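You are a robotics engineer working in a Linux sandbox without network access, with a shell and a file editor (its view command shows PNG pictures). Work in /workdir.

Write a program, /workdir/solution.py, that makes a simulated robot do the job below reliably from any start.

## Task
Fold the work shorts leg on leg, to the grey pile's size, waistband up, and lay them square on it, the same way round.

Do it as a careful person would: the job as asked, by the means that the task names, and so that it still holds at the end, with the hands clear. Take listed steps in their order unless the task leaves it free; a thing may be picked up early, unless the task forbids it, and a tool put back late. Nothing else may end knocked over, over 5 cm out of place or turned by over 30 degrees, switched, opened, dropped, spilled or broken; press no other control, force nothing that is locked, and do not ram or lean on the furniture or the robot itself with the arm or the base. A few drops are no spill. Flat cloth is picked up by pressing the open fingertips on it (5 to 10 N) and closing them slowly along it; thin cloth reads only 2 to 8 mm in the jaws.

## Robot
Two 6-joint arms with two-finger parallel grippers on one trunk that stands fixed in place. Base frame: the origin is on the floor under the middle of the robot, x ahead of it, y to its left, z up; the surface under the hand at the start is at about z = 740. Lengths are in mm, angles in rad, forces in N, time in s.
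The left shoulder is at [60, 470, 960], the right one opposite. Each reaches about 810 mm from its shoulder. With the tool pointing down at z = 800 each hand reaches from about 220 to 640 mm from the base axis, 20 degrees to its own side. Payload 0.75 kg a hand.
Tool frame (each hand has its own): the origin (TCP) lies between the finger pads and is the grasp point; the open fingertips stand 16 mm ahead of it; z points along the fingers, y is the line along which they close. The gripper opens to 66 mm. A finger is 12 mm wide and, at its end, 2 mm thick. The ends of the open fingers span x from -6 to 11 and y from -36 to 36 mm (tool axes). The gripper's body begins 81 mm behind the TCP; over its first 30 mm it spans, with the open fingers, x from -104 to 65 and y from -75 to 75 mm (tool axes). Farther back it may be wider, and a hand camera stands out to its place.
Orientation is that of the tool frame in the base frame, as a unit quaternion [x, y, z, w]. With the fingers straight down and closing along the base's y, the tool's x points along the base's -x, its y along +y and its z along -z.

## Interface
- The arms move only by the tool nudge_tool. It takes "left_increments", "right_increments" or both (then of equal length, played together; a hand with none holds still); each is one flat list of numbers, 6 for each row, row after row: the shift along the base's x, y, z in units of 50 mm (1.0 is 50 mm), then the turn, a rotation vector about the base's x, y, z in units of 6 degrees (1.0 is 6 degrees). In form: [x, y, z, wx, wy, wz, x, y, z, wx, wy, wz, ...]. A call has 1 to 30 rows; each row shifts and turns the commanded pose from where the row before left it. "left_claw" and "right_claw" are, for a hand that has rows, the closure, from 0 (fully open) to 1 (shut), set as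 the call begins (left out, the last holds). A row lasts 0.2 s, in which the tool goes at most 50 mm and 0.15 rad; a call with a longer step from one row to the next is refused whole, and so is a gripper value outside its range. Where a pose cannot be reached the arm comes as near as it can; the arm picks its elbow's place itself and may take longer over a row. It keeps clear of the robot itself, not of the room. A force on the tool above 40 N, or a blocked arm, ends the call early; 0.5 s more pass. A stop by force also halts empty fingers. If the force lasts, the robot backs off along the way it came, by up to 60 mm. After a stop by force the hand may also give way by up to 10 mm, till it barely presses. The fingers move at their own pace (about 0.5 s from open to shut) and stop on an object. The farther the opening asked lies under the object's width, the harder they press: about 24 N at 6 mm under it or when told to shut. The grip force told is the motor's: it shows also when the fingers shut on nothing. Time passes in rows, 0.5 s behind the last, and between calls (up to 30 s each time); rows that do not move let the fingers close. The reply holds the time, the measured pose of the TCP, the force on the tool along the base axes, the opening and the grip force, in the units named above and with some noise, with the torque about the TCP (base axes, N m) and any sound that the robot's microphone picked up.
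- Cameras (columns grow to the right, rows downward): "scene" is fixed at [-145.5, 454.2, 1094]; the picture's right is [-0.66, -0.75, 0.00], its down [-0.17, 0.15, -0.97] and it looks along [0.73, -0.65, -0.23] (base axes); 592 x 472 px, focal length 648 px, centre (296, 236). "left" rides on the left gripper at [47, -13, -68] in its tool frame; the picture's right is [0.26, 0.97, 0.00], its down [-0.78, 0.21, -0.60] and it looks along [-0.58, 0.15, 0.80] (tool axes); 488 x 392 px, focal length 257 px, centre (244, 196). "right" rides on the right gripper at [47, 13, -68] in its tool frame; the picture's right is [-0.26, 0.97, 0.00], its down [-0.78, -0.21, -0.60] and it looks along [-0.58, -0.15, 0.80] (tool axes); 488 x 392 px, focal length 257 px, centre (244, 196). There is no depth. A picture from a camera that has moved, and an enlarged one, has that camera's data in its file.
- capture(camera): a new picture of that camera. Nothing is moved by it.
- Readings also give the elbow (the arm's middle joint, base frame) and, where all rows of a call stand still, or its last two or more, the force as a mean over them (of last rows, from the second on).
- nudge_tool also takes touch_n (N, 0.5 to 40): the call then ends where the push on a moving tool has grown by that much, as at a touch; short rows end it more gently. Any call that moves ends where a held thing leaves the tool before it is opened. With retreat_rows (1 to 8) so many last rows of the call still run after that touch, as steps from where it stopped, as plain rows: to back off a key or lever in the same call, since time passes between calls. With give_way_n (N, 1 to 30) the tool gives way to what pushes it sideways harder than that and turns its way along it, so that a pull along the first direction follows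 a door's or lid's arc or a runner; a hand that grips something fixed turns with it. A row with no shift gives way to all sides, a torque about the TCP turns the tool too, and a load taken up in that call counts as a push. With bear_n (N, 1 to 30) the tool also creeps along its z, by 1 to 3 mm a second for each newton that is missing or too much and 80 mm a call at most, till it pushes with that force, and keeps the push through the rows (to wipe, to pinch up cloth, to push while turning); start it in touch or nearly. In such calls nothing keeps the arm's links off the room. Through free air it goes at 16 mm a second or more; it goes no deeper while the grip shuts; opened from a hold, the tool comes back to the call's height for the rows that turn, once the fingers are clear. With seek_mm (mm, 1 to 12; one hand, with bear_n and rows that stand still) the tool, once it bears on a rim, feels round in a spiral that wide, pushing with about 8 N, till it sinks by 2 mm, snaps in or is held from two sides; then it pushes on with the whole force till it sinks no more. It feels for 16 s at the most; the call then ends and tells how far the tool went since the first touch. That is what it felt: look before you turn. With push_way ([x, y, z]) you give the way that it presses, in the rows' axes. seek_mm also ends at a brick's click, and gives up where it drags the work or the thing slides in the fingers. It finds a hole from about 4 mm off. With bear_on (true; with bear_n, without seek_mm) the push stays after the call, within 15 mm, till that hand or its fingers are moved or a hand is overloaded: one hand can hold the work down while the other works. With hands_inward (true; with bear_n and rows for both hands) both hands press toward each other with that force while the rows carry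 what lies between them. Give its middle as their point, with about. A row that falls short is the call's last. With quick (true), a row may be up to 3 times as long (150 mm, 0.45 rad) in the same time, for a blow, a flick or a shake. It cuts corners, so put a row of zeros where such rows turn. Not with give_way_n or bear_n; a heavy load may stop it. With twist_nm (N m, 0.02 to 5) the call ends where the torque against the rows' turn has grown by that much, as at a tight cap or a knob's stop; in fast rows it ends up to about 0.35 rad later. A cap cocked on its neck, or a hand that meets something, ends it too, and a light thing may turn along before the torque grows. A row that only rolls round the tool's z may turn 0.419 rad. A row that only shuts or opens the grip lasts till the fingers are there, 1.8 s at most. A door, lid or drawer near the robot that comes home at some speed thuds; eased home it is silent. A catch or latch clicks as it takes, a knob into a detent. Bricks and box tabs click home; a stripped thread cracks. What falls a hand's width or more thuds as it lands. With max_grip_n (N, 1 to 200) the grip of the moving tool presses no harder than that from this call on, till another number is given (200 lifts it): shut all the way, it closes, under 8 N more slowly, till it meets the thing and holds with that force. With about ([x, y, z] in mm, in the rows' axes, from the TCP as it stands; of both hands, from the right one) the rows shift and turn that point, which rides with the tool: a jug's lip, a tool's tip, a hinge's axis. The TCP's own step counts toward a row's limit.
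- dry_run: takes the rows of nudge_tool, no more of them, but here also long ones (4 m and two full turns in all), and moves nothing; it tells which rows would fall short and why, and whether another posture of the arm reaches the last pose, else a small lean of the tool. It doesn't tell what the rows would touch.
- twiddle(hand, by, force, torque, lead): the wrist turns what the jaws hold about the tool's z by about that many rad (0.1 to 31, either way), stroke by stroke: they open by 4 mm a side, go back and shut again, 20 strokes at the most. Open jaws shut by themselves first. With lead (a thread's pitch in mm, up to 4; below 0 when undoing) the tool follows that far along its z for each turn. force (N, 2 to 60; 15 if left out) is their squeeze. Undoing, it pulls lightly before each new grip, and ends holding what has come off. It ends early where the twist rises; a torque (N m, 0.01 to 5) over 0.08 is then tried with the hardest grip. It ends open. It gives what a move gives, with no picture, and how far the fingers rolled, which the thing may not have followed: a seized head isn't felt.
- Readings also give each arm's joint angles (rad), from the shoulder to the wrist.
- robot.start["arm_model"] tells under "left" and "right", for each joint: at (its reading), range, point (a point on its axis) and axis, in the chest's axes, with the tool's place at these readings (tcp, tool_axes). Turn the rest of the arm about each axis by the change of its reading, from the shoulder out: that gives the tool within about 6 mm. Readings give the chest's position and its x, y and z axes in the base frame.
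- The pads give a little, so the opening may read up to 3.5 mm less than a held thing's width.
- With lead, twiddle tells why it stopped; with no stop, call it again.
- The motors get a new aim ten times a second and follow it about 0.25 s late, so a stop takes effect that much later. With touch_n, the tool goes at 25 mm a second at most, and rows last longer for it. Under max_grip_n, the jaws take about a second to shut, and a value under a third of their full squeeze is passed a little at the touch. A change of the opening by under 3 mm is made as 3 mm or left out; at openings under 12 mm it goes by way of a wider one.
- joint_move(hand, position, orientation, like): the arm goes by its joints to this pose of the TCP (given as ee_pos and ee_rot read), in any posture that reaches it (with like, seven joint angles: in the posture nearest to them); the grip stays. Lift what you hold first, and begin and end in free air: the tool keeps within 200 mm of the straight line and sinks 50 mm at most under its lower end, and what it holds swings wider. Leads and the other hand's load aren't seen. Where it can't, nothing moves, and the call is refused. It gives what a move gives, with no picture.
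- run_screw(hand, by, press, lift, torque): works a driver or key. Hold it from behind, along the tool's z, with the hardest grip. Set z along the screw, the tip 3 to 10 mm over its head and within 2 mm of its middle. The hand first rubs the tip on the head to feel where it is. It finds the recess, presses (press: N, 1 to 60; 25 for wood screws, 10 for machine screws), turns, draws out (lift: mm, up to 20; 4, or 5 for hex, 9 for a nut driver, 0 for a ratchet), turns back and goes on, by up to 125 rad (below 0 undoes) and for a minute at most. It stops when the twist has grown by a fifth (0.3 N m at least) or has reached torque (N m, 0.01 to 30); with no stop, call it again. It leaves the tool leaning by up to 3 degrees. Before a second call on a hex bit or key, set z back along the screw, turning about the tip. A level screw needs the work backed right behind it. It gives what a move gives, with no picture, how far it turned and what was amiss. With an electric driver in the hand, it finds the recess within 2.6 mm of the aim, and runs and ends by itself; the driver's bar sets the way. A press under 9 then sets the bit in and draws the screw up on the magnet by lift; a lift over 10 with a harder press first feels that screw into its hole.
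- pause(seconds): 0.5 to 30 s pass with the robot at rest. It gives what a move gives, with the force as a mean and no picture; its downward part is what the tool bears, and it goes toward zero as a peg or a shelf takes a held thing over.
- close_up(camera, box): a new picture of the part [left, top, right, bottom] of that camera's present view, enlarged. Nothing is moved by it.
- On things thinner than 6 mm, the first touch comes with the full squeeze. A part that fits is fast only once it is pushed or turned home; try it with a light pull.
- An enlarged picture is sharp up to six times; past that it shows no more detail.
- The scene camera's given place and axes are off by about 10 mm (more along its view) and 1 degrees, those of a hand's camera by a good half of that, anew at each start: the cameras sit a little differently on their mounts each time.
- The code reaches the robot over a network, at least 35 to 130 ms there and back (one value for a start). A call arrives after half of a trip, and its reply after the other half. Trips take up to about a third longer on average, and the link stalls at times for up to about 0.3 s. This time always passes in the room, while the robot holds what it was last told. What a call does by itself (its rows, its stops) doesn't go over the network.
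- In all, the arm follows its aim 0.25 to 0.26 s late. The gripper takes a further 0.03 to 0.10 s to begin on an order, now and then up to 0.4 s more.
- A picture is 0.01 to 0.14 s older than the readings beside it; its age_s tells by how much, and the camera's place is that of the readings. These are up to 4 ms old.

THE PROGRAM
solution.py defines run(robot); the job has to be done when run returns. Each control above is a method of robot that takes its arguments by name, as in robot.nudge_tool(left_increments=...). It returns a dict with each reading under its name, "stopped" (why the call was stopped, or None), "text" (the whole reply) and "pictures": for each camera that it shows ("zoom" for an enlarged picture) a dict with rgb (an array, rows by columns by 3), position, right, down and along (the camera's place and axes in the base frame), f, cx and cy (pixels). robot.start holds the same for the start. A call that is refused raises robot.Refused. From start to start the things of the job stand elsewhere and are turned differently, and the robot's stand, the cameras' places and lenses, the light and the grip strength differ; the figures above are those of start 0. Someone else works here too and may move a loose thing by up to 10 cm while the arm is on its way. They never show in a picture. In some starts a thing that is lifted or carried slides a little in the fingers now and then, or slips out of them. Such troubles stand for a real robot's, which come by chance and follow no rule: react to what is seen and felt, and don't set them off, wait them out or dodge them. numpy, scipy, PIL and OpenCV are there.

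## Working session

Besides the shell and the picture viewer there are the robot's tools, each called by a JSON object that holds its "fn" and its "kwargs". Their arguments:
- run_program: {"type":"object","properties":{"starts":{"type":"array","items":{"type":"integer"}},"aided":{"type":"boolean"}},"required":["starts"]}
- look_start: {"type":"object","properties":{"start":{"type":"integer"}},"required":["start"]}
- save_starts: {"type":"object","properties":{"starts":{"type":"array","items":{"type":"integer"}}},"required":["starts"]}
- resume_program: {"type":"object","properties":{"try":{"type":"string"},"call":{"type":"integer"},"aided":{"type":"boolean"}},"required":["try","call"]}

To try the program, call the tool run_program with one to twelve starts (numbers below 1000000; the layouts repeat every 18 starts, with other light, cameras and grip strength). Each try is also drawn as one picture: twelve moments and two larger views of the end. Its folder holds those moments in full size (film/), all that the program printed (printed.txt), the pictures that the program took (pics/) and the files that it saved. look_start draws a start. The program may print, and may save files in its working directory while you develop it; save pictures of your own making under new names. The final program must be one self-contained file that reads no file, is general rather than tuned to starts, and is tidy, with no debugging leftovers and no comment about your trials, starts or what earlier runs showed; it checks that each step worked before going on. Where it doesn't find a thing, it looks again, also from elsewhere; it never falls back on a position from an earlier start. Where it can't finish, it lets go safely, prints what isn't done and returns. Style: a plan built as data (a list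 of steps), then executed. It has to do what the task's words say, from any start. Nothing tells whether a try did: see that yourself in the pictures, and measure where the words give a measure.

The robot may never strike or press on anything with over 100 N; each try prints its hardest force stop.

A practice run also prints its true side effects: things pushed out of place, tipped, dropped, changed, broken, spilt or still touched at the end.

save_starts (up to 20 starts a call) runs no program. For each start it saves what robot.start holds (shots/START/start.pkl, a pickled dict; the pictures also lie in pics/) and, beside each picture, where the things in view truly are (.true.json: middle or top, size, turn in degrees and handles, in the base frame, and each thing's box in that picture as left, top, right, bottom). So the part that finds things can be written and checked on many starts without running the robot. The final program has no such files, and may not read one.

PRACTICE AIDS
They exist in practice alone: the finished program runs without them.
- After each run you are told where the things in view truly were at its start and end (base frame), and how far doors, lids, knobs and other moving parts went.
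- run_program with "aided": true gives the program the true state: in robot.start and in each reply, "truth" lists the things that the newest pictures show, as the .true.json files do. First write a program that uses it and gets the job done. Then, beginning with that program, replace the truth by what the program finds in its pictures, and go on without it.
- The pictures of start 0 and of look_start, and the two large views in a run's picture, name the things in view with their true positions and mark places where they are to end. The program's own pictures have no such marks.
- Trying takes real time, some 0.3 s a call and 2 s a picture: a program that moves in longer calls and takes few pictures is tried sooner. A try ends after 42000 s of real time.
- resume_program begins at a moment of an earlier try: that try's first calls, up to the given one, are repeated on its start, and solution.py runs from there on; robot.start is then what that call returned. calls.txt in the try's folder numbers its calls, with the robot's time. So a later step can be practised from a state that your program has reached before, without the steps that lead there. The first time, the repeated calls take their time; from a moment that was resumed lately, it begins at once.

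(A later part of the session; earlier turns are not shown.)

{"fn": "run_program", "kwargs": {"starts": [36,37,38,39,40,42,43,44,48,50,52,53], "aided": true}}

```text
start 36: the program ran to its end; ended at 282 s after 186 calls; force stops 0; side effects: none; picture: runs/036_start36/film.png
truly, at the start (base frame, mm): work shorts middle [423.0, 0.0, 743.0], its own corners (two of the hem, then the upper outer ends) [[185.0, -317.0, 746.0], [185.0, 317.0, 746.0], [665.0, 198.0, 747.0], [664.0, -195.0, 750.0]], the middle of its top edge [665.0, 0.0, 743.0], 100% lying open; scrap tray middle [280.0, -420.0, 756.0], turned -90.0 degrees; new gear middle [500.0, -530.0, 765.0], turned -70.0 degrees
truly, at the end (base frame, mm): work shorts middle [393.0, 506.0, 782.0], its own corners (two of the hem, then the upper outer ends) [[477.0, 349.0, 774.0], [484.0, 363.0, 791.0], [531.0, 454.0, 773.0], [553.0, 453.0, 788.0]], the middle of its top edge [535.0, 645.0, 782.0], 31% lying open; folded shorts middle [416.0, 497.0, 764.0], turned -85.0 degrees; scrap tray middle [280.0, -420.0, 756.0], turned -90.0 degrees; folded shorts middle [415.0, 493.0, 748.0], turned -85.0 degrees; worn gear middle [305.0, -560.0, 782.0], turned -90.0 degrees; ratchet cover middle [305.0, -573.0, 780.0], turned -90.0 degrees; worn pawl middle [305.0, -592.0, 778.0], turned -90.0 degrees; new gear middle [500.0, -530.0, 765.0], turned -70.0 degrees

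start 37: the program ran to its end; ended at 277 s after 184 calls; force stops 0; side effects: none; picture: runs/036_start37/film.png
truly, at the start (base frame, mm): work shorts middle [423.0, 0.0, 743.0], its own corners (two of the hem, then the upper outer ends) [[185.0, -317.0, 746.0], [185.0, 317.0, 746.0], [665.0, 198.0, 747.0], [664.0, -195.0, 750.0]], the middle of its top edge [665.0, 0.0, 743.0], 100% lying open; scrap tray middle [280.0, -420.0, 756.0], turned -90.0 degrees; folded shorts middle [393.0, 475.0, 764.0], turned -87.0 degrees
truly, at the end (base frame, mm): work shorts middle [395.0, 496.0, 782.0], its own corners (two of the hem, then the upper outer ends) [[461.0, 316.0, 769.0], [485.0, 351.0, 790.0], [549.0, 460.0, 769.0], [548.0, 444.0, 789.0]], the middle of its top edge [535.0, 636.0, 795.0], 32% lying open; folded shorts middle [404.0, 481.0, 764.0], turned -86.0 degrees; scrap tray middle [280.0, -420.0, 756.0], turned -90.0 degrees; folded shorts middle [400.0, 473.0, 748.0], turned -87.0 degrees; worn gear middle [305.0, -560.0, 782.0], turned -90.0 degrees; ratchet cover middle [305.0, -573.0, 780.0], turned -90.0 degrees; worn pawl middle [305.0, -592.0, 778.0], turned -90.0 degrees; new gear middle [500.0, -530.0, 765.0], turned -70.0 degrees; new pawl middle [469.0, -619.0, 761.0], turned -55.0 degrees

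start 38: the program ran to its end; ended at 289 s after 188 calls; force stops 0; side effects: none; picture: runs/036_start38/film.png
truly, at the start (base frame, mm): work shorts middle [423.0, 0.0, 743.0], its own corners (two of the hem, then the upper outer ends) [[185.0, -317.0, 746.0], [185.0, 317.0, 746.0], [665.0, 198.0, 747.0], [664.0, -195.0, 750.0]], the middle of its top edge [665.0, 0.0, 743.0], 100% lying open; folded shorts middle [434.0, 474.0, 764.0], turned -89.0 degrees; folded shorts middle [427.0, 479.0, 748.0], turned -92.0 degrees
truly, at the end (base frame, mm): work shorts middle [417.0, 501.0, 782.0], its own corners (two of the hem, then the upper outer ends) [[470.0, 324.0, 769.0], [534.0, 369.0, 783.0], [579.0, 479.0, 773.0], [581.0, 487.0, 805.0]], the middle of its top edge [539.0, 671.0, 779.0], 32% lying open; scrap tray middle [280.0, -420.0, 756.0], turned -90.0 degrees; folded shorts middle [447.0, 482.0, 764.0], turned -83.0 degrees; worn gear middle [305.0, -560.0, 782.0], turned -90.0 degrees; folded shorts middle [449.0, 479.0, 748.0], turned -84.0 degrees; ratchet cover middle [305.0, -573.0, 780.0], turned -90.0 degrees; worn pawl middle [305.0, -592.0, 778.0], turned -90.0 degrees; new gear middle [500.0, -530.0, 765.0], turned -70.0 degrees

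start 39: the program ran to its end; ended at 281 s after 187 calls; force stops 1, the hardest at 46 N; side effects: none; picture: runs/036_start39/film.png
truly, at the start (base frame, mm): work shorts middle [423.0, 50.0, 743.0], its own corners (two of the hem, then the upper outer ends) [[185.0, -267.0, 746.0], [185.0, 367.0, 746.0], [665.0, 248.0, 747.0], [664.0, -145.0, 750.0]], the middle of its top edge [665.0, 50.0, 743.0], 100% lying open; folded shorts middle [353.0, 539.0, 764.0], turned -94.0 degrees; folded shorts middle [348.0, 545.0, 748.0], turned -97.0 degrees; scrap tray middle [280.0, -370.0, 756.0], turned -90.0 degrees
truly, at the end (base frame, mm): work shorts middle [367.0, 561.0, 782.0], its own corners (two of the hem, then the upper outer ends) [[437.0, 391.0, 772.0], [455.0, 428.0, 792.0], [526.0, 529.0, 763.0], [514.0, 504.0, 795.0]], the middle of its top edge [510.0, 696.0, 804.0], 32% lying open; folded shorts middle [370.0, 541.0, 764.0], turned -86.0 degrees; worn gear middle [305.0, -510.0, 782.0], turned -90.0 degrees; ratchet cover middle [305.0, -523.0, 780.0], turned -90.0 degrees; scrap tray middle [280.0, -370.0, 756.0], turned -90.0 degrees; folded shorts middle [365.0, 537.0, 748.0], turned -88.0 degrees; worn pawl middle [305.0, -542.0, 778.0], turned -90.0 degrees; new gear middle [500.0, -480.0, 765.0], turned -70.0 degrees; new pawl middle [469.0, -569.0, 761.0], turned -55.0 degrees; leaflet middle [708.0, -570.0, 873.0], turned -90.0 degrees

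start 40: the program ran to its end; ended at 275 s after 181 calls; force stops 0; side effects: none; picture: runs/036_start40/film.png
truly, at the start (base frame, mm): work shorts middle [473.0, 50.0, 743.0], its own corners (two of the hem, then the upper outer ends) [[235.0, -267.0, 746.0], [235.0, 367.0, 746.0], [715.0, 248.0, 747.0], [714.0, -145.0, 750.0]], the middle of its top edge [715.0, 50.0, 743.0], 100% lying open; scrap tray middle [330.0, -370.0, 756.0], turned -90.0 degrees
truly, at the end (base frame, mm): work shorts middle [506.0, 565.0, 781.0], its own corners (two of the hem, then the upper outer ends) [[614.0, 411.0, 777.0], [606.0, 427.0, 792.0], [674.0, 561.0, 768.0], [662.0, 551.0, 794.0]], the middle of its top edge [612.0, 739.0, 791.0], 31% lying open; worn gear middle [355.0, -510.0, 782.0], turned -90.0 degrees; ratchet cover middle [355.0, -523.0, 780.0], turned -90.0 degrees; scrap tray middle [330.0, -370.0, 756.0], turned -90.0 degrees; worn pawl middle [355.0, -542.0, 778.0], turned -90.0 degrees; folded shorts middle [522.0, 547.0, 764.0], turned -78.0 degrees; folded shorts middle [521.0, 545.0, 748.0], turned -79.0 degrees; new gear middle [550.0, -480.0, 765.0], turned -70.0 degrees; new pawl middle [519.0, -569.0, 761.0], turned -55.0 degrees

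start 42: the program ran to its end; ended at 221 s after 143 calls; force stops 0; side effects: shorts pile was pushed out of place; picture: runs/036_start42/film.png
truly, at the start (base frame, mm): work shorts middle [423.0, 100.0, 743.0], its own corners (two of the hem, then the upper outer ends) [[185.0, -217.0, 746.0], [185.0, 417.0, 746.0], [665.0, 298.0, 747.0], [664.0, -95.0, 750.0]], the middle of its top edge [665.0, 100.0, 743.0], 100% lying open; scrap tray middle [280.0, -320.0, 756.0], turned -90.0 degrees; folded shorts middle [335.0, 610.0, 764.0], turned -88.0 degrees
truly, at the end (base frame, mm): work shorts middle [565.0, -136.0, 747.0], its own corners (two of the hem, then the upper outer ends) [[408.0, -393.0, 742.0], [527.0, -135.0, 741.0], [792.0, -3.0, 744.0], [756.0, -56.0, 760.0]], the middle of its top edge [644.0, 101.0, 768.0], 53% lying open; ratchet cover middle [305.0, -473.0, 780.0], turned -90.0 degrees; worn gear middle [305.0, -460.0, 782.0], turned -90.0 degrees; worn pawl middle [305.0, -492.0, 778.0], turned -90.0 degrees; scrap tray middle [280.0, -320.0, 756.0], turned -90.0 degrees; new gear middle [500.0, -430.0, 765.0], turned -70.0 degrees; new pawl middle [469.0, -519.0, 761.0], turned -55.0 degrees; folded shorts middle [389.0, 130.0, 764.0], turned -83.0 degrees; folded shorts middle [390.0, 130.0, 748.0], turned -83.0 degrees; leaflet middle [708.0, -520.0, 873.0], turned -90.0 degrees
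FAIL take the second fold line the fold line is out of reach

start 43: the program ran to its end; ended at 296 s after 189 calls; force stops 0; side effects: none; picture: runs/036_start43/film.png
truly, at the start (base frame, mm): work shorts middle [473.0, -50.0, 743.0], its own corners (two of the hem, then the upper outer ends) [[235.0, -367.0, 746.0], [235.0, 267.0, 746.0], [715.0, 148.0, 747.0], [714.0, -245.0, 750.0]], the middle of its top edge [715.0, -50.0, 743.0], 100% lying open; scrap tray middle [330.0, -470.0, 756.0], turned -90.0 degrees; folded shorts middle [415.0, 436.0, 764.0], turned -84.0 degrees; folded shorts middle [408.0, 441.0, 748.0], turned -86.0 degrees
truly, at the end (base frame, mm): work shorts middle [421.0, 454.0, 782.0], its own corners (two of the hem, then the upper outer ends) [[494.0, 288.0, 773.0], [527.0, 309.0, 779.0], [581.0, 420.0, 770.0], [578.0, 433.0, 798.0]], the middle of its top edge [549.0, 611.0, 788.0], 31% lying open; folded shorts middle [434.0, 436.0, 764.0], turned -83.0 degrees; scrap tray middle [330.0, -470.0, 756.0], turned -90.0 degrees; folded shorts middle [430.0, 435.0, 748.0], turned -84.0 degrees; worn gear middle [355.0, -610.0, 782.0], turned -90.0 degrees; ratchet cover middle [355.0, -623.0, 780.0], turned -90.0 degrees; worn pawl middle [355.0, -642.0, 778.0], turned -90.0 degrees; new gear middle [550.0, -580.0, 765.0], turned -70.0 degrees; new pawl middle [519.0, -669.0, 761.0], turned -55.0 degrees

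start 44: the program ran to its end; ended at 289 s after 189 calls; force stops 2, the hardest at 40 N; side effects: none; picture: runs/036_start44/film.png
truly, at the start (base frame, mm): work shorts middle [423.0, 0.0, 743.0], its own corners (two of the hem, then the upper outer ends) [[185.0, -317.0, 746.0], [185.0, 317.0, 746.0], [665.0, 198.0, 747.0], [664.0, -195.0, 750.0]], the middle of its top edge [665.0, 0.0, 743.0], 100% lying open; scrap tray middle [280.0, -420.0, 756.0], turned -90.0 degrees
truly, at the end (base frame, mm): work shorts middle [352.0, 535.0, 782.0], its own corners (two of the hem, then the upper outer ends) [[455.0, 405.0, 773.0], [456.0, 410.0, 795.0], [511.0, 506.0, 762.0], [502.0, 483.0, 794.0]], the middle of its top edge [487.0, 671.0, 800.0], 30% lying open; folded shorts middle [365.0, 505.0, 764.0], turned -80.0 degrees; scrap tray middle [280.0, -420.0, 756.0], turned -90.0 degrees; folded shorts middle [364.0, 499.0, 748.0], turned -82.0 degrees; worn gear middle [305.0, -560.0, 782.0], turned -90.0 degrees; ratchet cover middle [305.0, -573.0, 780.0], turned -90.0 degrees; worn pawl middle [305.0, -592.0, 778.0], turned -90.0 degrees; new gear middle [500.0, -530.0, 765.0], turned -70.0 degrees; new pawl middle [469.0, -619.0, 761.0], turned -55.0 degrees

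start 48: the program ran to its end; ended at 273 s after 184 calls; force stops 0; side effects: none; picture: runs/036_start48/film.png
truly, at the start (base frame, mm): work shorts middle [423.0, -50.0, 743.0], its own corners (two of the hem, then the upper outer ends) [[185.0, -367.0, 746.0], [185.0, 267.0, 746.0], [665.0, 148.0, 747.0], [664.0, -245.0, 750.0]], the middle of its top edge [665.0, -50.0, 743.0], 100% lying open; scrap tray middle [280.0, -470.0, 756.0], turned -90.0 degrees; folded shorts middle [374.0, 437.0, 764.0], turned -93.0 degrees; folded shorts middle [368.0, 443.0, 748.0], turned -96.0 degrees
truly, at the end (base frame, mm): work shorts middle [375.0, 458.0, 782.0], its own corners (two of the hem, then the upper outer ends) [[421.0, 276.0, 774.0], [461.0, 310.0, 790.0], [529.0, 409.0, 765.0], [522.0, 409.0, 807.0]], the middle of its top edge [518.0, 601.0, 790.0], 31% lying open; folded shorts middle [380.0, 439.0, 764.0], turned -91.0 degrees; folded shorts middle [379.0, 438.0, 748.0], turned -91.0 degrees; scrap tray middle [280.0, -470.0, 756.0], turned -90.0 degrees; worn gear middle [305.0, -610.0, 782.0], turned -90.0 degrees; ratchet cover middle [305.0, -623.0, 780.0], turned -90.0 degrees; worn pawl middle [305.0, -642.0, 778.0], turned -90.0 degrees; new gear middle [500.0, -580.0, 765.0], turned -70.0 degrees; new pawl middle [469.0, -669.0, 761.0], turned -55.0 degrees

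start 50: the program ran to its end; ended at 296 s after 192 calls; force stops 0; side effects: none; picture: runs/036_start50/film.png
truly, at the start (base frame, mm): work shorts middle [473.0, -50.0, 743.0], its own corners (two of the hem, then the upper outer ends) [[235.0, -367.0, 746.0], [235.0, 267.0, 746.0], [715.0, 148.0, 747.0], [714.0, -245.0, 750.0]], the middle of its top edge [715.0, -50.0, 743.0], 100% lying open; scrap tray middle [330.0, -470.0, 756.0], turned -90.0 degrees; worn gear middle [355.0, -610.0, 782.0], turned -90.0 degrees; new gear middle [550.0, -580.0, 765.0], turned -70.0 degrees; folded shorts middle [398.0, 431.0, 764.0], turned -85.0 degrees; ratchet cover middle [355.0, -623.0, 780.0], turned -90.0 degrees; folded shorts middle [392.0, 436.0, 748.0], turned -88.0 degrees
truly, at the end (base frame, mm): work shorts middle [381.0, 461.0, 782.0], its own corners (two of the hem, then the upper outer ends) [[448.0, 295.0, 774.0], [475.0, 314.0, 785.0], [551.0, 424.0, 772.0], [542.0, 422.0, 790.0]], the middle of its top edge [519.0, 616.0, 784.0], 31% lying open; folded shorts middle [400.0, 435.0, 764.0], turned -86.0 degrees; scrap tray middle [330.0, -470.0, 756.0], turned -90.0 degrees; folded shorts middle [398.0, 417.0, 748.0], turned -87.0 degrees; worn gear middle [355.0, -610.0, 782.0], turned -90.0 degrees; ratchet cover middle [355.0, -623.0, 780.0], turned -90.0 degrees; worn pawl middle [355.0, -642.0, 778.0], turned -90.0 degrees; new gear middle [550.0, -580.0, 765.0], turned -70.0 degrees; new pawl middle [519.0, -669.0, 761.0], turned -55.0 degrees

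start 52: the program ran to its end; ended at 77 s after 57 calls; force stops 0; side effects: shorts is still touched; picture: runs/036_start52/film.png
truly, at the start (base frame, mm): work shorts middle [473.0, -50.0, 743.0], its own corners (two of the hem, then the upper outer ends) [[235.0, -367.0, 746.0], [235.0, 267.0, 746.0], [715.0, 148.0, 747.0], [714.0, -245.0, 750.0]], the middle of its top edge [715.0, -50.0, 743.0], 100% lying open; scrap tray middle [330.0, -470.0, 756.0], turned -90.0 degrees; folded shorts middle [422.0, 450.0, 764.0], turned -87.0 degrees; folded shorts middle [416.0, 455.0, 748.0], turned -90.0 degrees
truly, at the end (base frame, mm): work shorts middle [306.0, 12.0, 763.0], its own corners (two of the hem, then the upper outer ends) [[175.0, 8.0, 730.0], [205.0, 50.0, 741.0], [484.0, 135.0, 745.0], [378.0, -198.0, 749.0]], the middle of its top edge [491.0, -64.0, 743.0], 37% lying open; folded shorts middle [422.0, 450.0, 764.0], turned -87.0 degrees; scrap tray middle [330.0, -470.0, 756.0], turned -90.0 degrees; folded shorts middle [416.0, 455.0, 748.0], turned -90.0 degrees; worn gear middle [355.0, -610.0, 782.0], turned -90.0 degrees; ratchet cover middle [355.0, -623.0, 780.0], turned -90.0 degrees; worn pawl middle [355.0, -642.0, 778.0], turned -90.0 degrees; new gear middle [550.0, -580.0, 765.0], turned -70.0 degrees
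FAIL take the waistband it found no way there; nothing moved

start 53: the program ran to its end; ended at 290 s after 184 calls; force stops 0; side effects: none; picture: runs/036_start53/film.png
truly, at the start (base frame, mm): work shorts middle [473.0, 50.0, 743.0], its own corners (two of the hem, then the upper outer ends) [[235.0, -267.0, 746.0], [235.0, 367.0, 746.0], [715.0, 248.0, 747.0], [714.0, -145.0, 750.0]], the middle of its top edge [715.0, 50.0, 743.0], 100% lying open; scrap tray middle [330.0, -370.0, 756.0], turned -90.0 degrees
truly, at the end (base frame, mm): work shorts middle [433.0, 565.0, 782.0], its own corners (two of the hem, then the upper outer ends) [[501.0, 396.0, 773.0], [526.0, 423.0, 786.0], [586.0, 523.0, 770.0], [592.0, 525.0, 793.0]], the middle of its top edge [567.0, 716.0, 778.0], 31% lying open; worn gear middle [355.0, -510.0, 782.0], turned -90.0 degrees; ratchet cover middle [355.0, -523.0, 780.0], turned -90.0 degrees; scrap tray middle [330.0, -370.0, 756.0], turned -90.0 degrees; worn pawl middle [355.0, -542.0, 778.0], turned -90.0 degrees; folded shorts middle [443.0, 551.0, 764.0], turned -86.0 degrees; folded shorts middle [443.0, 549.0, 748.0], turned -87.0 degrees; new gear middle [550.0, -480.0, 765.0], turned -70.0 degrees; new pawl middle [519.0, -569.0, 761.0], turned -55.0 degrees
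```

```bash
cd /workdir && ls && ls tmp | head -80 && cat tmp/lv.sh tmp/hv.sh tmp/sl.sh tmp/res.sh tmp/mk.sh; wc -l dev/sol.py dev/hooks.py
```

```text
dev
pics
runs
shots
solution.py
start0
tmp
cal.py
cal2.pkl
cal2.py
cal3.py
cal4.py
cal5.py
caps.py
ed.py
fing.py
fs.txt
hv.sh
last.sh
lg.sh
log.txt
lv.sh
m1.png
m2.png
mk.sh
mont.py
pile1.py
pile2.py
pv.py
res.sh
sl.sh
t.py
tcal.py
tv.py
var.py
wg.py
x1.py
x2.py
#!/bin/sh
# lv.sh RUNDIR...: last two left views in pile frame + hang and end scene crops
cd /workdir; python3 - "$@" <<'P'
import sys; sys.path.insert(0,'tmp')
from pv import *
ims=[]
for d in sys.argv[1:]:
    C=caps('runs/'+d); L=[c for c in C if c['cam']=='left' and c['step'] in('lay_on_pile','return_pile')]; R=[c for c in L if c['step']=='return_pile']; L=[R[0],R[-1]] if R else L[-2:]
    ims+=[top(c,pileframe(c),788,(-190,190,-210,210),1.0) for c in L]
    S=[c for c in C if c['cam']=='scene' and c['step']=='lay_on_pile'][:2]
    for c,box in zip(S,((300,40,592,400),(280,190,592,420))): ims.append(np.array(Image.open(c['file']).convert('RGB').crop(box).resize((420,380),Image.LANCZOS)))
save(ims,4)
P
for d in "$@"; do grep -E "INPILE|FAIL|CRASH|SHORT|stopped" runs/$d/log.txt | cut -c1-220; done
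#!/bin/sh
# hv.sh RUNDIR...: calibrated base-frame views after first lay and after tow
cd /workdir; python3 - "$@" <<'P'
import sys,os; sys.path.insert(0,'tmp')
from pv import *
ims=[]
for d in sys.argv[1:]:
    C=[c for c in caps('runs/'+d) if c['cam']=='right' and c['right_ee_pos'][2]>930]
    for st in os.environ.get('ST','lay_leg_on_leg make_room').split():
        L=[c for c in C if c['step']==st]
        ims.append(top(L[0],Frame(0,0,0),746,(150,830,-430,370),2.0) if L else np.zeros((340,400,3),'u1'))
save(ims,4)
P
#!/bin/sh
# sl.sh RUN [pattern]: condensed logs
for d in /workdir/runs/$1_start*; do echo "== $d"; grep -E "${2:-START|FAIL|CRASH|SHORT|LOCATED|NECK|TRUTH|CAL|HOME|BERTH}" $d/log.txt | cut -c1-${W:-190}; done
#!/bin/sh
# res.sh RUNDIR STEP [extra python]: build a solution that resumes at that step
cd /workdir; echo "RESUME='$(base64 -w0 runs/$1/state$2.pkl)'" > tmp/var.py; echo "$3" >> tmp/var.py; tmp/mk.sh tmp/var.py; grep "STEP $2 " runs/$1/log.txt
#!/bin/sh
cd /workdir; cat dev/sol.py dev/hooks.py $1 > solution.py
 1003 dev/sol.py
   77 dev/hooks.py
 1080 total
```

```bash
cd /workdir && sed -n 1,420p dev/sol.py
```

```text
"""Folds the work shorts leg on leg and stacks them, waistband up, on the grey pile.

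The shorts are lifted by their middle line, so that the legs hang back to back, and laid down on
their side. They are then lifted by the second fold line and draped on the pile. That takes both
hands, and only the left one reaches the pile, so the pile is slid to the middle of the bench for
it and slid back afterwards.

Lengths are in mm and angles in degrees, joint angles in rad. A pose is (fingertip middle,
rotation) in the base frame, corrected for the arm's own errors, which are measured first.
"""
from collections import namedtuple
from itertools import product

import cv2
import numpy as np
from scipy.optimize import least_squares
from scipy.sparse.csgraph import connected_components
from scipy.spatial import cKDTree
from scipy.spatial.transform import Rotation

LEFT, RIGHT = "left", "right"
HANDS = (LEFT, RIGHT)
SIDE = {LEFT: -1, RIGHT: 1}
OTHER = {LEFT: RIGHT, RIGHT: LEFT}
SHOULDER = {LEFT: np.array([60.0, 470, 960]), RIGHT: np.array([60.0, -470, 960])}
REST = {LEFT: (330, 470, 1000), RIGHT: (330, -400, 1000)}
UPPER_ARM, FOREARM, WRIST_TO_TCP, ELBOW_OFFSET = 305.9, 300.0, 200.0, 0.1974
TIP = np.array([0.0, 0, 16])
PRESS_DOWN = {"push_way": [0, 0, -1]}

BENCH, CLOTH, PILE_EDGE, PILE_TOP = 740.0, 744.0, 762.0, 772.0
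LENGTH = 480.0          # hem to waistband
WAIST = 394.0           # along the waistband of the open shorts
FOLDED_LENGTH = 260.0   # waistband to the second fold
RIDGE = 407.0           # between the two grips on the middle line
LEG_GAP = 62.0          # between the legs, where they are pinched
HALF_OPENING = 33.0

# Outlines, anticlockwise. The shorts' origin is the middle of the hem, with x toward the waistband.
RIGHT_HALF = [(189, 0), (186, -7), (176, -13), (140, -20), (60, -29), (0, -35), (0, -317), (100, -306),
              (170, -297), (188, -286), (210, -283), (240, -278), (280, -269), (320, -256), (360, -240),
              (400, -221), (435, -201), (450, -198), (480, -197)]
OPEN_OUTLINE = RIGHT_HALF + [(x, -y) for x, y in RIGHT_HALF[:0:-1]]
HALVED_OUTLINE = RIGHT_HALF + [(480, 0)]
PILE_OUTLINE = [(136, 151), (-128, 151), (-131, 100), (-135, 0), (-138, -112), (-125, -127), (-100, -139),
                (-50, -147), (0, -150), (51, -151), (52, -138), (66, -135), (67, -56), (85, -44),
                (110, -38), (137, -36)]
FOLDED_OUTLINE = [(131, 153), (-139, 149), (-138, -133), (-50, -141), (50, -148), (72, -135), (72, -60), (95, -46),
                  (135, -38), (131, 50)]

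# Where the open fingers may stand in the left camera's picture; the right one is its mirror image.
FINGER_ZONES = [[(0, 82), (165, 88), (186, 150), (76, 392), (0, 392)],
                [(330, 134), (488, 198), (488, 392), (330, 392), (294, 195)]]
# Calibration views: camera place, the spot looked at, and the bearing of the picture's lower edge.
SURVEY_VIEWS = {
    RIGHT: [((400, -60, 1150), (420, 0), 200), ((350, -250, 1050), (400, -150), 180),
            ((450, -130, 1020), (430, -130), -90), ((250, -60, 1030), (430, 0), 10),
            ((420, -120, 1150), (420, -100), 90)],
    LEFT: [((400, 250, 1150), (400, 200), 180), ((350, 150, 1050), (400, 150), -90),
           ((250, 130, 1030), (430, 60), -10), ((450, 150, 1020), (430, 130), 90),
           ((400, 100, 1120), (420, 0), 150)],
}
# Expected size of an arm's errors: six joint zeros, camera turn, camera shift, focal length in percent.
ERROR_SIZE = np.array([2.0] * 6 + [0.6] * 3 + [6.0] * 3 + [1.0])
# The pile's edges, by the way along y that it is pushed: slant, distance from the middle, range for the fingers.
Edge = namedtuple("Edge", "slant distance least most")
PUSHED_EDGE = {-1: Edge(0, 161, -55, 45), 1: Edge(-4, 153, -45, 20)}


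class Unfinished(Exception):
    """A step did not work and cannot be put right."""


# ---------------------------------------------------------------- geometry

def unit(vector):
    return np.asarray(vector, float) / np.linalg.norm(vector)


def heading(angle):
    return np.array([np.cos(np.radians(angle)), np.sin(np.radians(angle)), 0.0])


def bearing(vector):
    return np.degrees(np.arctan2(vector[1], vector[0]))


def wrapped(angle):
    return (angle + 180) % 360 - 180


def at_height(point, z):
    return np.array([point[0], point[1], z], float)


def level_distance(a, b):
    return np.hypot(a[0] - b[0], a[1] - b[1])


def turned(points, angle):
    """Plane points turned about the origin."""
    c, s, _ = heading(angle)
    return np.asarray(points, float) @ np.array([[c, s], [-s, c]])


class Frame:
    """A place and a turn on the bench."""

    def __init__(self, x, y, angle):
        self.origin, self.angle = np.array([x, y], float), angle
        self.ahead, self.left = heading(angle), heading(angle + 90)

    @classmethod
    def through(cls, local, point, angle):
        """The frame with this turn in which `point` has the coordinates `local`."""
        return cls(*(np.asarray(point)[:2] - turned(local, angle)), angle)

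    def at(self, x, y, z=CLOTH):
        return at_height(self.to_base([x, y]), z)

    def to_base(self, points):
        return self.origin + turned(points, self.angle)

    def to_local(self, points):
        return turned(np.asarray(points)[..., :2] - self.origin, -self.angle)


# ---------------------------------------------------------------- arm model

def leaned(rotation, lean, toward):
    """The rotation tipped so that the fingers point by `lean` toward a bearing."""
    return Rotation.from_rotvec(np.radians(lean) * heading(toward - 90)) * rotation


def fingers_down(yaw, lean=0):
    """Jaws level and closing across the bearing `yaw`, fingers pointing by `lean` along it."""
    return leaned(Rotation.from_euler("z", yaw, degrees=True) * Rotation.from_quat([0, 1, 0, 0]), lean, yaw)


def solve_joints(hand, tip, rotation):
    """The six joint angles for a pose, and the distance from the shoulder to the wrist."""
    tool = rotation.as_matrix()
    wrist = tip - (WRIST_TO_TCP + TIP[2]) * tool[:, 2] - SHOULDER[hand]
    stretch = np.linalg.norm(wrist)
    d = np.clip(stretch, 50, UPPER_ARM + FOREARM - 0.01)
    waist, rise = np.arctan2(wrist[1], wrist[0]), np.arcsin(wrist[2] / stretch)
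    upper = rise + np.arccos((UPPER_ARM ** 2 + d * d - FOREARM ** 2) / (2 * UPPER_ARM * d))
    fore = rise - np.arccos((FOREARM ** 2 + d * d - UPPER_ARM ** 2) / (2 * FOREARM * d))
    shoulder = np.pi / 2 - upper - ELBOW_OFFSET
    m = Rotation.from_euler("ZY", [waist, -fore]).as_matrix().T @ np.c_[tool[:, 2], tool[:, 1], -tool[:, 0]]
    return np.array([waist, shoulder, np.pi / 2 - fore - shoulder, np.arctan2(m[1, 0], -m[2, 0]),
                     np.arccos(np.clip(m[0, 0], -1, 1)), np.arctan2(m[0, 1], m[0, 2])]), stretch


def joint_axes(hand, q):
    """Direction and a point of each joint's axis."""
    waist = Rotation.from_euler("z", q[0])
    upper = np.pi / 2 - q[1] - ELBOW_OFFSET
    elbow = SHOULDER[hand] + UPPER_ARM * waist.apply([np.cos(upper), 0, np.sin(upper)])
    fore = waist * Rotation.from_euler("YX", [q[1] + q[2] - np.pi / 2, q[3]])
    across, along = waist.apply([0, 1, 0]), fore.apply([1, 0, 0])
    wrist = elbow + FOREARM * along
    directions = [(0, 0, 1), across, across, along, fore.apply([0, 1, 0]),
                  fore.apply([np.cos(q[4]), 0, -np.sin(q[4])])]
    return np.array(directions), np.array([SHOULDER[hand], SHOULDER[hand], elbow, wrist, wrist, wrist])


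def joint_shift(axes, offsets):
    """The turn and shift that the tool undergoes when the joints move on by these angles."""
    turn, shift = np.eye(3), np.zeros(3)
    steps = Rotation.from_rotvec(axes[0] * np.radians(offsets)[:, None]).as_matrix()
    for step, point in zip(steps[::-1], axes[1][::-1]):
        turn, shift = step @ turn, step @ (shift - point) + point
    return turn, shift


def read_joints(hand, reply):
    j, side = reply[hand + "_joint angles"], SIDE[hand]
    return np.array([side * j[0], j[1], j[3], side * j[4], j[5], side * j[6]])


def reachable(hand, tip, rotation, stretch_limit=582):
    q, stretch = solve_joints(hand, tip, rotation)
    return (stretch < stretch_limit and -1.7 < q[1] < 1.17 and 0.1 < q[2] < 2.95
            and abs(q[3]) < 2.9 and 0.2 < q[4] < 2.08 and abs(q[5]) < 2.95)


def hands_gap(one, other):
    """Roughly the room between two grippers at these poses."""
    balls = np.array([[0, 0, -20, 40], [-50, 0, -112, 70], [25, 0, -100, 75], [0, 0, -200, 50]])
    first, second = (tip + rotation.apply(balls[:, :3]) for tip, rotation in (one, other))
    return (np.linalg.norm(first[:, None] - second, axis=2) - balls[:, 3] - balls[:, 3:]).min()


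def stretched(hand, tip, rotation):
    """The pose, leaned away from the shoulder no more than is needed to reach it."""
    tip = np.asarray(tip, float)
    for lean in range(0, 80, 2):
        candidate = leaned(rotation, lean, bearing(tip - SHOULDER[hand]))
        q, stretch = solve_joints(hand, tip, candidate)
        if stretch < 584 and q[4] < 2.05:
            break
    return tip, candidate


def level_grip(hand, point, yaw, leans=range(0, 50, 2), skews=(0,)):
    """The rotation with level jaws that reaches a point on the bench, as near the first lean and skew as can be."""
    options = sorted(product(leans, skews), key=lambda o: abs(o[0] - leans[0]) + 0.7 * abs(o[1]))
    for lean, skew in options:
        if reachable(hand, at_height(point, BENCH), fingers_down(yaw + skew, lean), 586):
            return fingers_down(yaw + skew, lean)
    return None


def carrying(hand, tip, yaw, least_lean, least_roll):
    """A pose for holding the fold line across the bearing `yaw`, leaned along that line as little as can be."""
    options = sorted(product(range(int(least_lean), 76, 2), np.arange(least_roll, 40, 2)), key=lambda o: o[0] + 0.3 * o[1])
    for lean, roll in options:
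        rotation = leaned(fingers_down(yaw + 90 * SIDE[hand], lean), roll, yaw)
        if solve_joints(hand, tip, rotation)[1] < 584:
            break
    return tip, rotation


def camera_mount(hand):
    """The camera's place from the fingertips, and its right, down and along, in tool axes."""
    side = SIDE[hand]
    along = unit([-0.577, -0.15 * side, 0.802])
    down = unit(np.cross(along, [-0.26 * side, 0.966, 0]))
    return np.array([47, 13 * side, -68]) - TIP, np.c_[np.cross(down, along), down, along]


def camera_pose(hand, place, spot, spin):
    """The pose from which the camera at `place` looks at a spot on the bench."""
    offset, mount = camera_mount(hand)
    along = unit(at_height(spot, CLOTH) - place)
    right = unit(np.cross(heading(spin), along))
    rotation = Rotation.from_matrix(np.c_[right, np.cross(along, right), along] @ mount.T)
    return np.asarray(place) - rotation.apply(offset), rotation


# ---------------------------------------------------------------- pictures

def finger_mask(hand):
    mask = cv2.fillPoly(np.zeros((392, 488), "u1"), [np.array(zone) for zone in FINGER_ZONES], 1) > 0
    return mask if hand == LEFT else mask[:, ::-1]


def colour_masks(hand, rgb):
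    """Wood, green cloth and grey cloth, told apart by their hue relative to the wood's."""
    logs = np.log(cv2.GaussianBlur(rgb.astype("f4"), (0, 0), 1.0) + 2)
    red, blue, light = logs[..., 0] - logs[..., 1], logs[..., 2] - logs[..., 1], logs[..., 1]
    tan = (red > 0.07) & (red < 0.45) & (blue < -0.12) & (light > np.percentile(light, 55))
    if tan.sum() < 300:
        wood = 0.19, -0.42, np.percentile(light, 95)
    else:
        tan &= red > np.percentile(red[tan], 85) - 0.07
        wood = [np.median(channel[tan]) for channel in (red, blue, light)]
    red, blue, light = red - wood[0], blue - wood[1], light - wood[2]
    zones = finger_mask(hand)
    fingers = cv2.dilate((zones & ((light < -1.15) | (blue > 0.23))).astype("u1"), np.ones((5, 5), "u1")) > 0
    masks = {"wood": (red > -0.11) & (red < 0.2) & (blue < 0.2) & (light > -2.2) & ~fingers,
             "green": ((red <= -0.11) & (red > -0.45) & (blue < 0.23) & (blue + red < 0.03)
                       & (light > -2.3) & ~fingers),
             "grey": (red < -0.08) & (red > -0.42) & (blue > 0.25) & (light > -1.6) & ~zones}
    return {name: cv2.morphologyEx(mask.astype("u1"), cv2.MORPH_OPEN, np.ones((3, 3), "u1"))
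            for name, mask in masks.items()}


def border_pixels(inside, outside):
    """Pixels where one mask borders on another, with their outward normals."""
    _, labels, stats, _ = cv2.connectedComponentsWithStats(inside)
    inside = inside * (stats[:, 4] > 400)[labels].astype("u1")
    rows, columns = np.nonzero(inside > cv2.erode(inside, cv2.getStructuringElement(cv2.MORPH_CROSS, (3, 3))))
    smooth = cv2.GaussianBlur(inside.astype("f4"), (0, 0), 2.5)
    normals = -np.c_[cv2.Sobel(smooth, -1, 1, 0)[rows, columns], cv2.Sobel(smooth, -1, 0, 1)[rows, columns]]
    normals /= np.linalg.norm(normals, axis=1, keepdims=True) + 1e-9
    pixels, keep = np.c_[columns, rows].astype(float), np.ones(len(rows), bool)
    for mask, step in ((outside, 3), (outside, 6), (inside, -3), (inside, -6)):
        probes = np.rint(pixels + normals * step).astype(int) + 6
        keep &= np.pad(mask, 6)[probes[:, 1], probes[:, 0]] > 0
    return (pixels + 0.5 + 0.45 * normals)[keep], normals[keep]


def fingertip_pixels(views):
    """The corner of each fingertip, from the dark shape that stays put in all of a hand's pictures."""
    mirror = views[0].hand == RIGHT
    light = np.max([cv2.GaussianBlur(view.rgb[..., 1].astype("f4"), (0, 0), 0.8) for view in views], 0)
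    light = light[:, ::-1] if mirror else light
    dark = light < (np.median(light[200:300, 20:80]) + np.median(light[60:180, 200:290])) / 2
    labels = cv2.connectedComponents(cv2.morphologyEx(dark.astype("u1"), cv2.MORPH_OPEN, np.ones((3, 3), "u1")))[1]
    corners = []
    for (left, top, right, bottom), way in (((90, 60, 220, 230), (0.7, -0.7)), ((280, 100, 400, 260), (-0.25, -0.97))):
        window = labels[top:bottom, left:right]
        rows, columns = np.nonzero(window == np.bincount(window[window > 0], minlength=1).argmax())
        pixels = np.c_[columns + left, rows + top] + 0.5
        reach = pixels @ way
        corners.append(pixels[reach > reach.max() - 1].mean(0) + 2 * np.array(way))
    return np.array([(488 - u if mirror else u, v) for u, v in corners])


class View:
    """A picture of a hand's camera, with the arm's readings at that moment."""

    def __init__(self, hand, picture, reply):
        self.hand, self.rgb, self.focal = hand, picture["rgb"], picture["f"]
        self.centre = np.array([picture["cx"], picture["cy"]])
        self.place = np.array(picture["position"], float)
        self.axes = np.c_[picture["right"], picture["down"], picture["along"]]
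        self.tool = Rotation.from_quat(reply[hand + "_ee_rot"]).as_matrix()
        self.joints = joint_axes(hand, read_joints(hand, reply))
        self.masks = colour_masks(hand, self.rgb)

    def border(self, shape):
        return border_pixels(self.masks[shape.colour], sum(self.masks[name] for name in shape.ground))

    def on_plane(self, pixels, z, errors):
        """Where the pixels lie in a level plane, given the arm's errors."""
        turn, shift = joint_shift(self.joints, errors[:6])
        place = turn @ (self.place + self.tool @ errors[9:12]) + shift
        axes = turn @ Rotation.from_rotvec(self.tool @ np.radians(errors[6:9])).as_matrix() @ self.axes
        rays = np.c_[(pixels - self.centre) * (1 + errors[12] / 100) / self.focal, np.ones(len(pixels))] @ axes.T
        return place[:2] + rays[:, :2] * ((z - place[2]) / np.minimum(rays[:, 2:], -0.05))

    def edge(self, border, z, errors):
        """A border as points and outward normals in a level plane."""
        pixels, normals = border
        points = self.on_plane(pixels, z, errors)
        tangents = self.on_plane(pixels + normals[:, ::-1] * [1, -1], z, errors) - points
        return points, turned(tangents / np.linalg.norm(tangents, axis=1, keepdims=True), -90)

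    def fingertip_misfit(self, corners, errors):
        """How far the fingertips show from where the camera's errors would put them, in pixels."""
        offset, mount = camera_mount(self.hand)
        tips = np.array([[5.5, -HALF_OPENING * SIDE[self.hand] * s, 0] for s in (-1, 1)])
        rays = (tips - offset - errors[9:12]) @ Rotation.from_rotvec(np.radians(errors[6:9])).as_matrix() @ mount
        return (self.centre + self.focal * rays[:, :2] / rays[:, 2:] / (1 + errors[12] / 100) - corners).ravel()


class Shape:
    """A known outline that can be fitted to edges seen on the bench."""

    def __init__(self, corners, colour, z, ground=("wood",)):
        self.colour, self.z, self.ground = colour, z, ground
        corners = np.array(corners, float)
        points, normals = [], []
        for a, b in zip(corners, np.roll(corners, -1, 0)):
            count = max(1, round(np.linalg.norm(b - a) / 2))
            points += list(np.linspace(a, b, count, endpoint=False))
            normals += [turned(unit(b - a), -90)] * count
        self.points, self.normals = np.array(points), np.array(normals)
        self.tree = cKDTree(np.c_[self.points, 25 * self.normals])

    def match(self, frame, points, normals, gate):
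        """For each edge point the outline point that it belongs to, and whether it lies within the gate."""
        local, facing = frame.to_local(points), turned(normals, -frame.angle)
        index = self.tree.query(np.c_[local, 25 * facing])[1]
        near = np.linalg.norm(local - self.points[index], axis=1) < gate
        return index, near & ((facing * self.normals[index]).sum(1) > 0.7)

    def gaps(self, frame, points, index):
        return ((frame.to_local(points) - self.points[index]) * self.normals[index]).sum(1)

    def search(self, points, normals, angles):
        """A rough frame: each pair of like-facing edge and outline points votes for a place."""
        thin = max(1, len(points) // 250)
        points, normals, best = points[::thin], normals[::thin], (-1, None)
        for angle in angles:
            seen, known = np.nonzero(normals @ turned(self.normals[::3], angle).T > 0.96)
            places = points[seen] - turned(self.points[::3], angle)[known]
            votes, xs, ys = np.histogram2d(*places.T, bins=(np.arange(0, 900, 8), np.arange(-600, 900, 8)))
            votes = cv2.GaussianBlur(votes, (0, 0), 0.8)
            i, j = np.unravel_index(votes.argmax(), votes.shape)
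            if votes[i, j] > best[0]:
                best = votes[i, j], Frame(xs[i] + 4, ys[j] + 4, angle)
        return best[1]

    def fit(self, points, normals, angles):
        """The best frame, and the share of the outline that the edges bear out."""
        if len(points) < 60:
            return None, 0.0
        frame = self.search(points, normals, angles)
        for gate in (35, 25, 18, 14):
            index, near = self.match(frame, points, normals, gate)
            if near.sum() < 40:
                return None, 0.0
            frame = Frame(*least_squares(lambda x: self.gaps(Frame(*x), points[near], index[near]),
                                         [*frame.origin, frame.angle], loss="soft_l1", f_scale=2).x)
        seen = cKDTree(frame.to_local(points[near])).query(self.points)[0] < 14
        pinned = np.linalg.eigvalsh(self.normals[seen].T @ self.normals[seen])[0] > 25
        return frame, seen.mean() * pinned


OPEN_SHORTS = Shape(OPEN_OUTLINE, "green", CLOTH)
HALVED_SHORTS = Shape(HALVED_OUTLINE, "green", CLOTH + 2)
PILE = Shape(PILE_OUTLINE, "grey", PILE_EDGE)
FOLDED_SHORTS = Shape(FOLDED_OUTLINE, "green", PILE_TOP + 16, ("wood", "grey"))


def calibrate(views):
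    """Both arms' errors and the open shorts' frame that best explain all the views, and how well each agrees."""
    borders = [tuple(part[::3] for part in view.border(OPEN_SHORTS)) for view in views]
    own = {hand: [view for view in views if view.hand == hand] for hand in HANDS}
    tips = {hand: fingertip_pixels(own[hand]) for hand in HANDS}

    def unpack(x):
        return {LEFT: x[:13], RIGHT: x[13:26]}, Frame(*x[26:])

    def misfit(x, matches):
        errors, frame = unpack(x)
        parts = [OPEN_SHORTS.gaps(frame, view.on_plane(pixels[near], CLOTH, errors[view.hand]), index[near]) / 5
                 for view, (pixels, _), (index, near) in zip(views, borders, matches)]
        parts += [own[hand][0].fingertip_misfit(tips[hand], errors[hand]) / 4 for hand in HANDS]
        return np.concatenate(parts + [errors[hand] / ERROR_SIZE for hand in HANDS])

    edges = [view.edge(border, CLOTH, np.zeros(13)) for view, border in zip(views, borders)]
    frames = [OPEN_SHORTS.fit(*edge, range(-24, 25, 3))[0] for edge in edges]
    if any(frame is None for frame in frames):
        return None, None, [0.0]
    x = np.r_[np.zeros(26), np.median([[*frame.origin, frame.angle] for frame in frames], 0)]
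```

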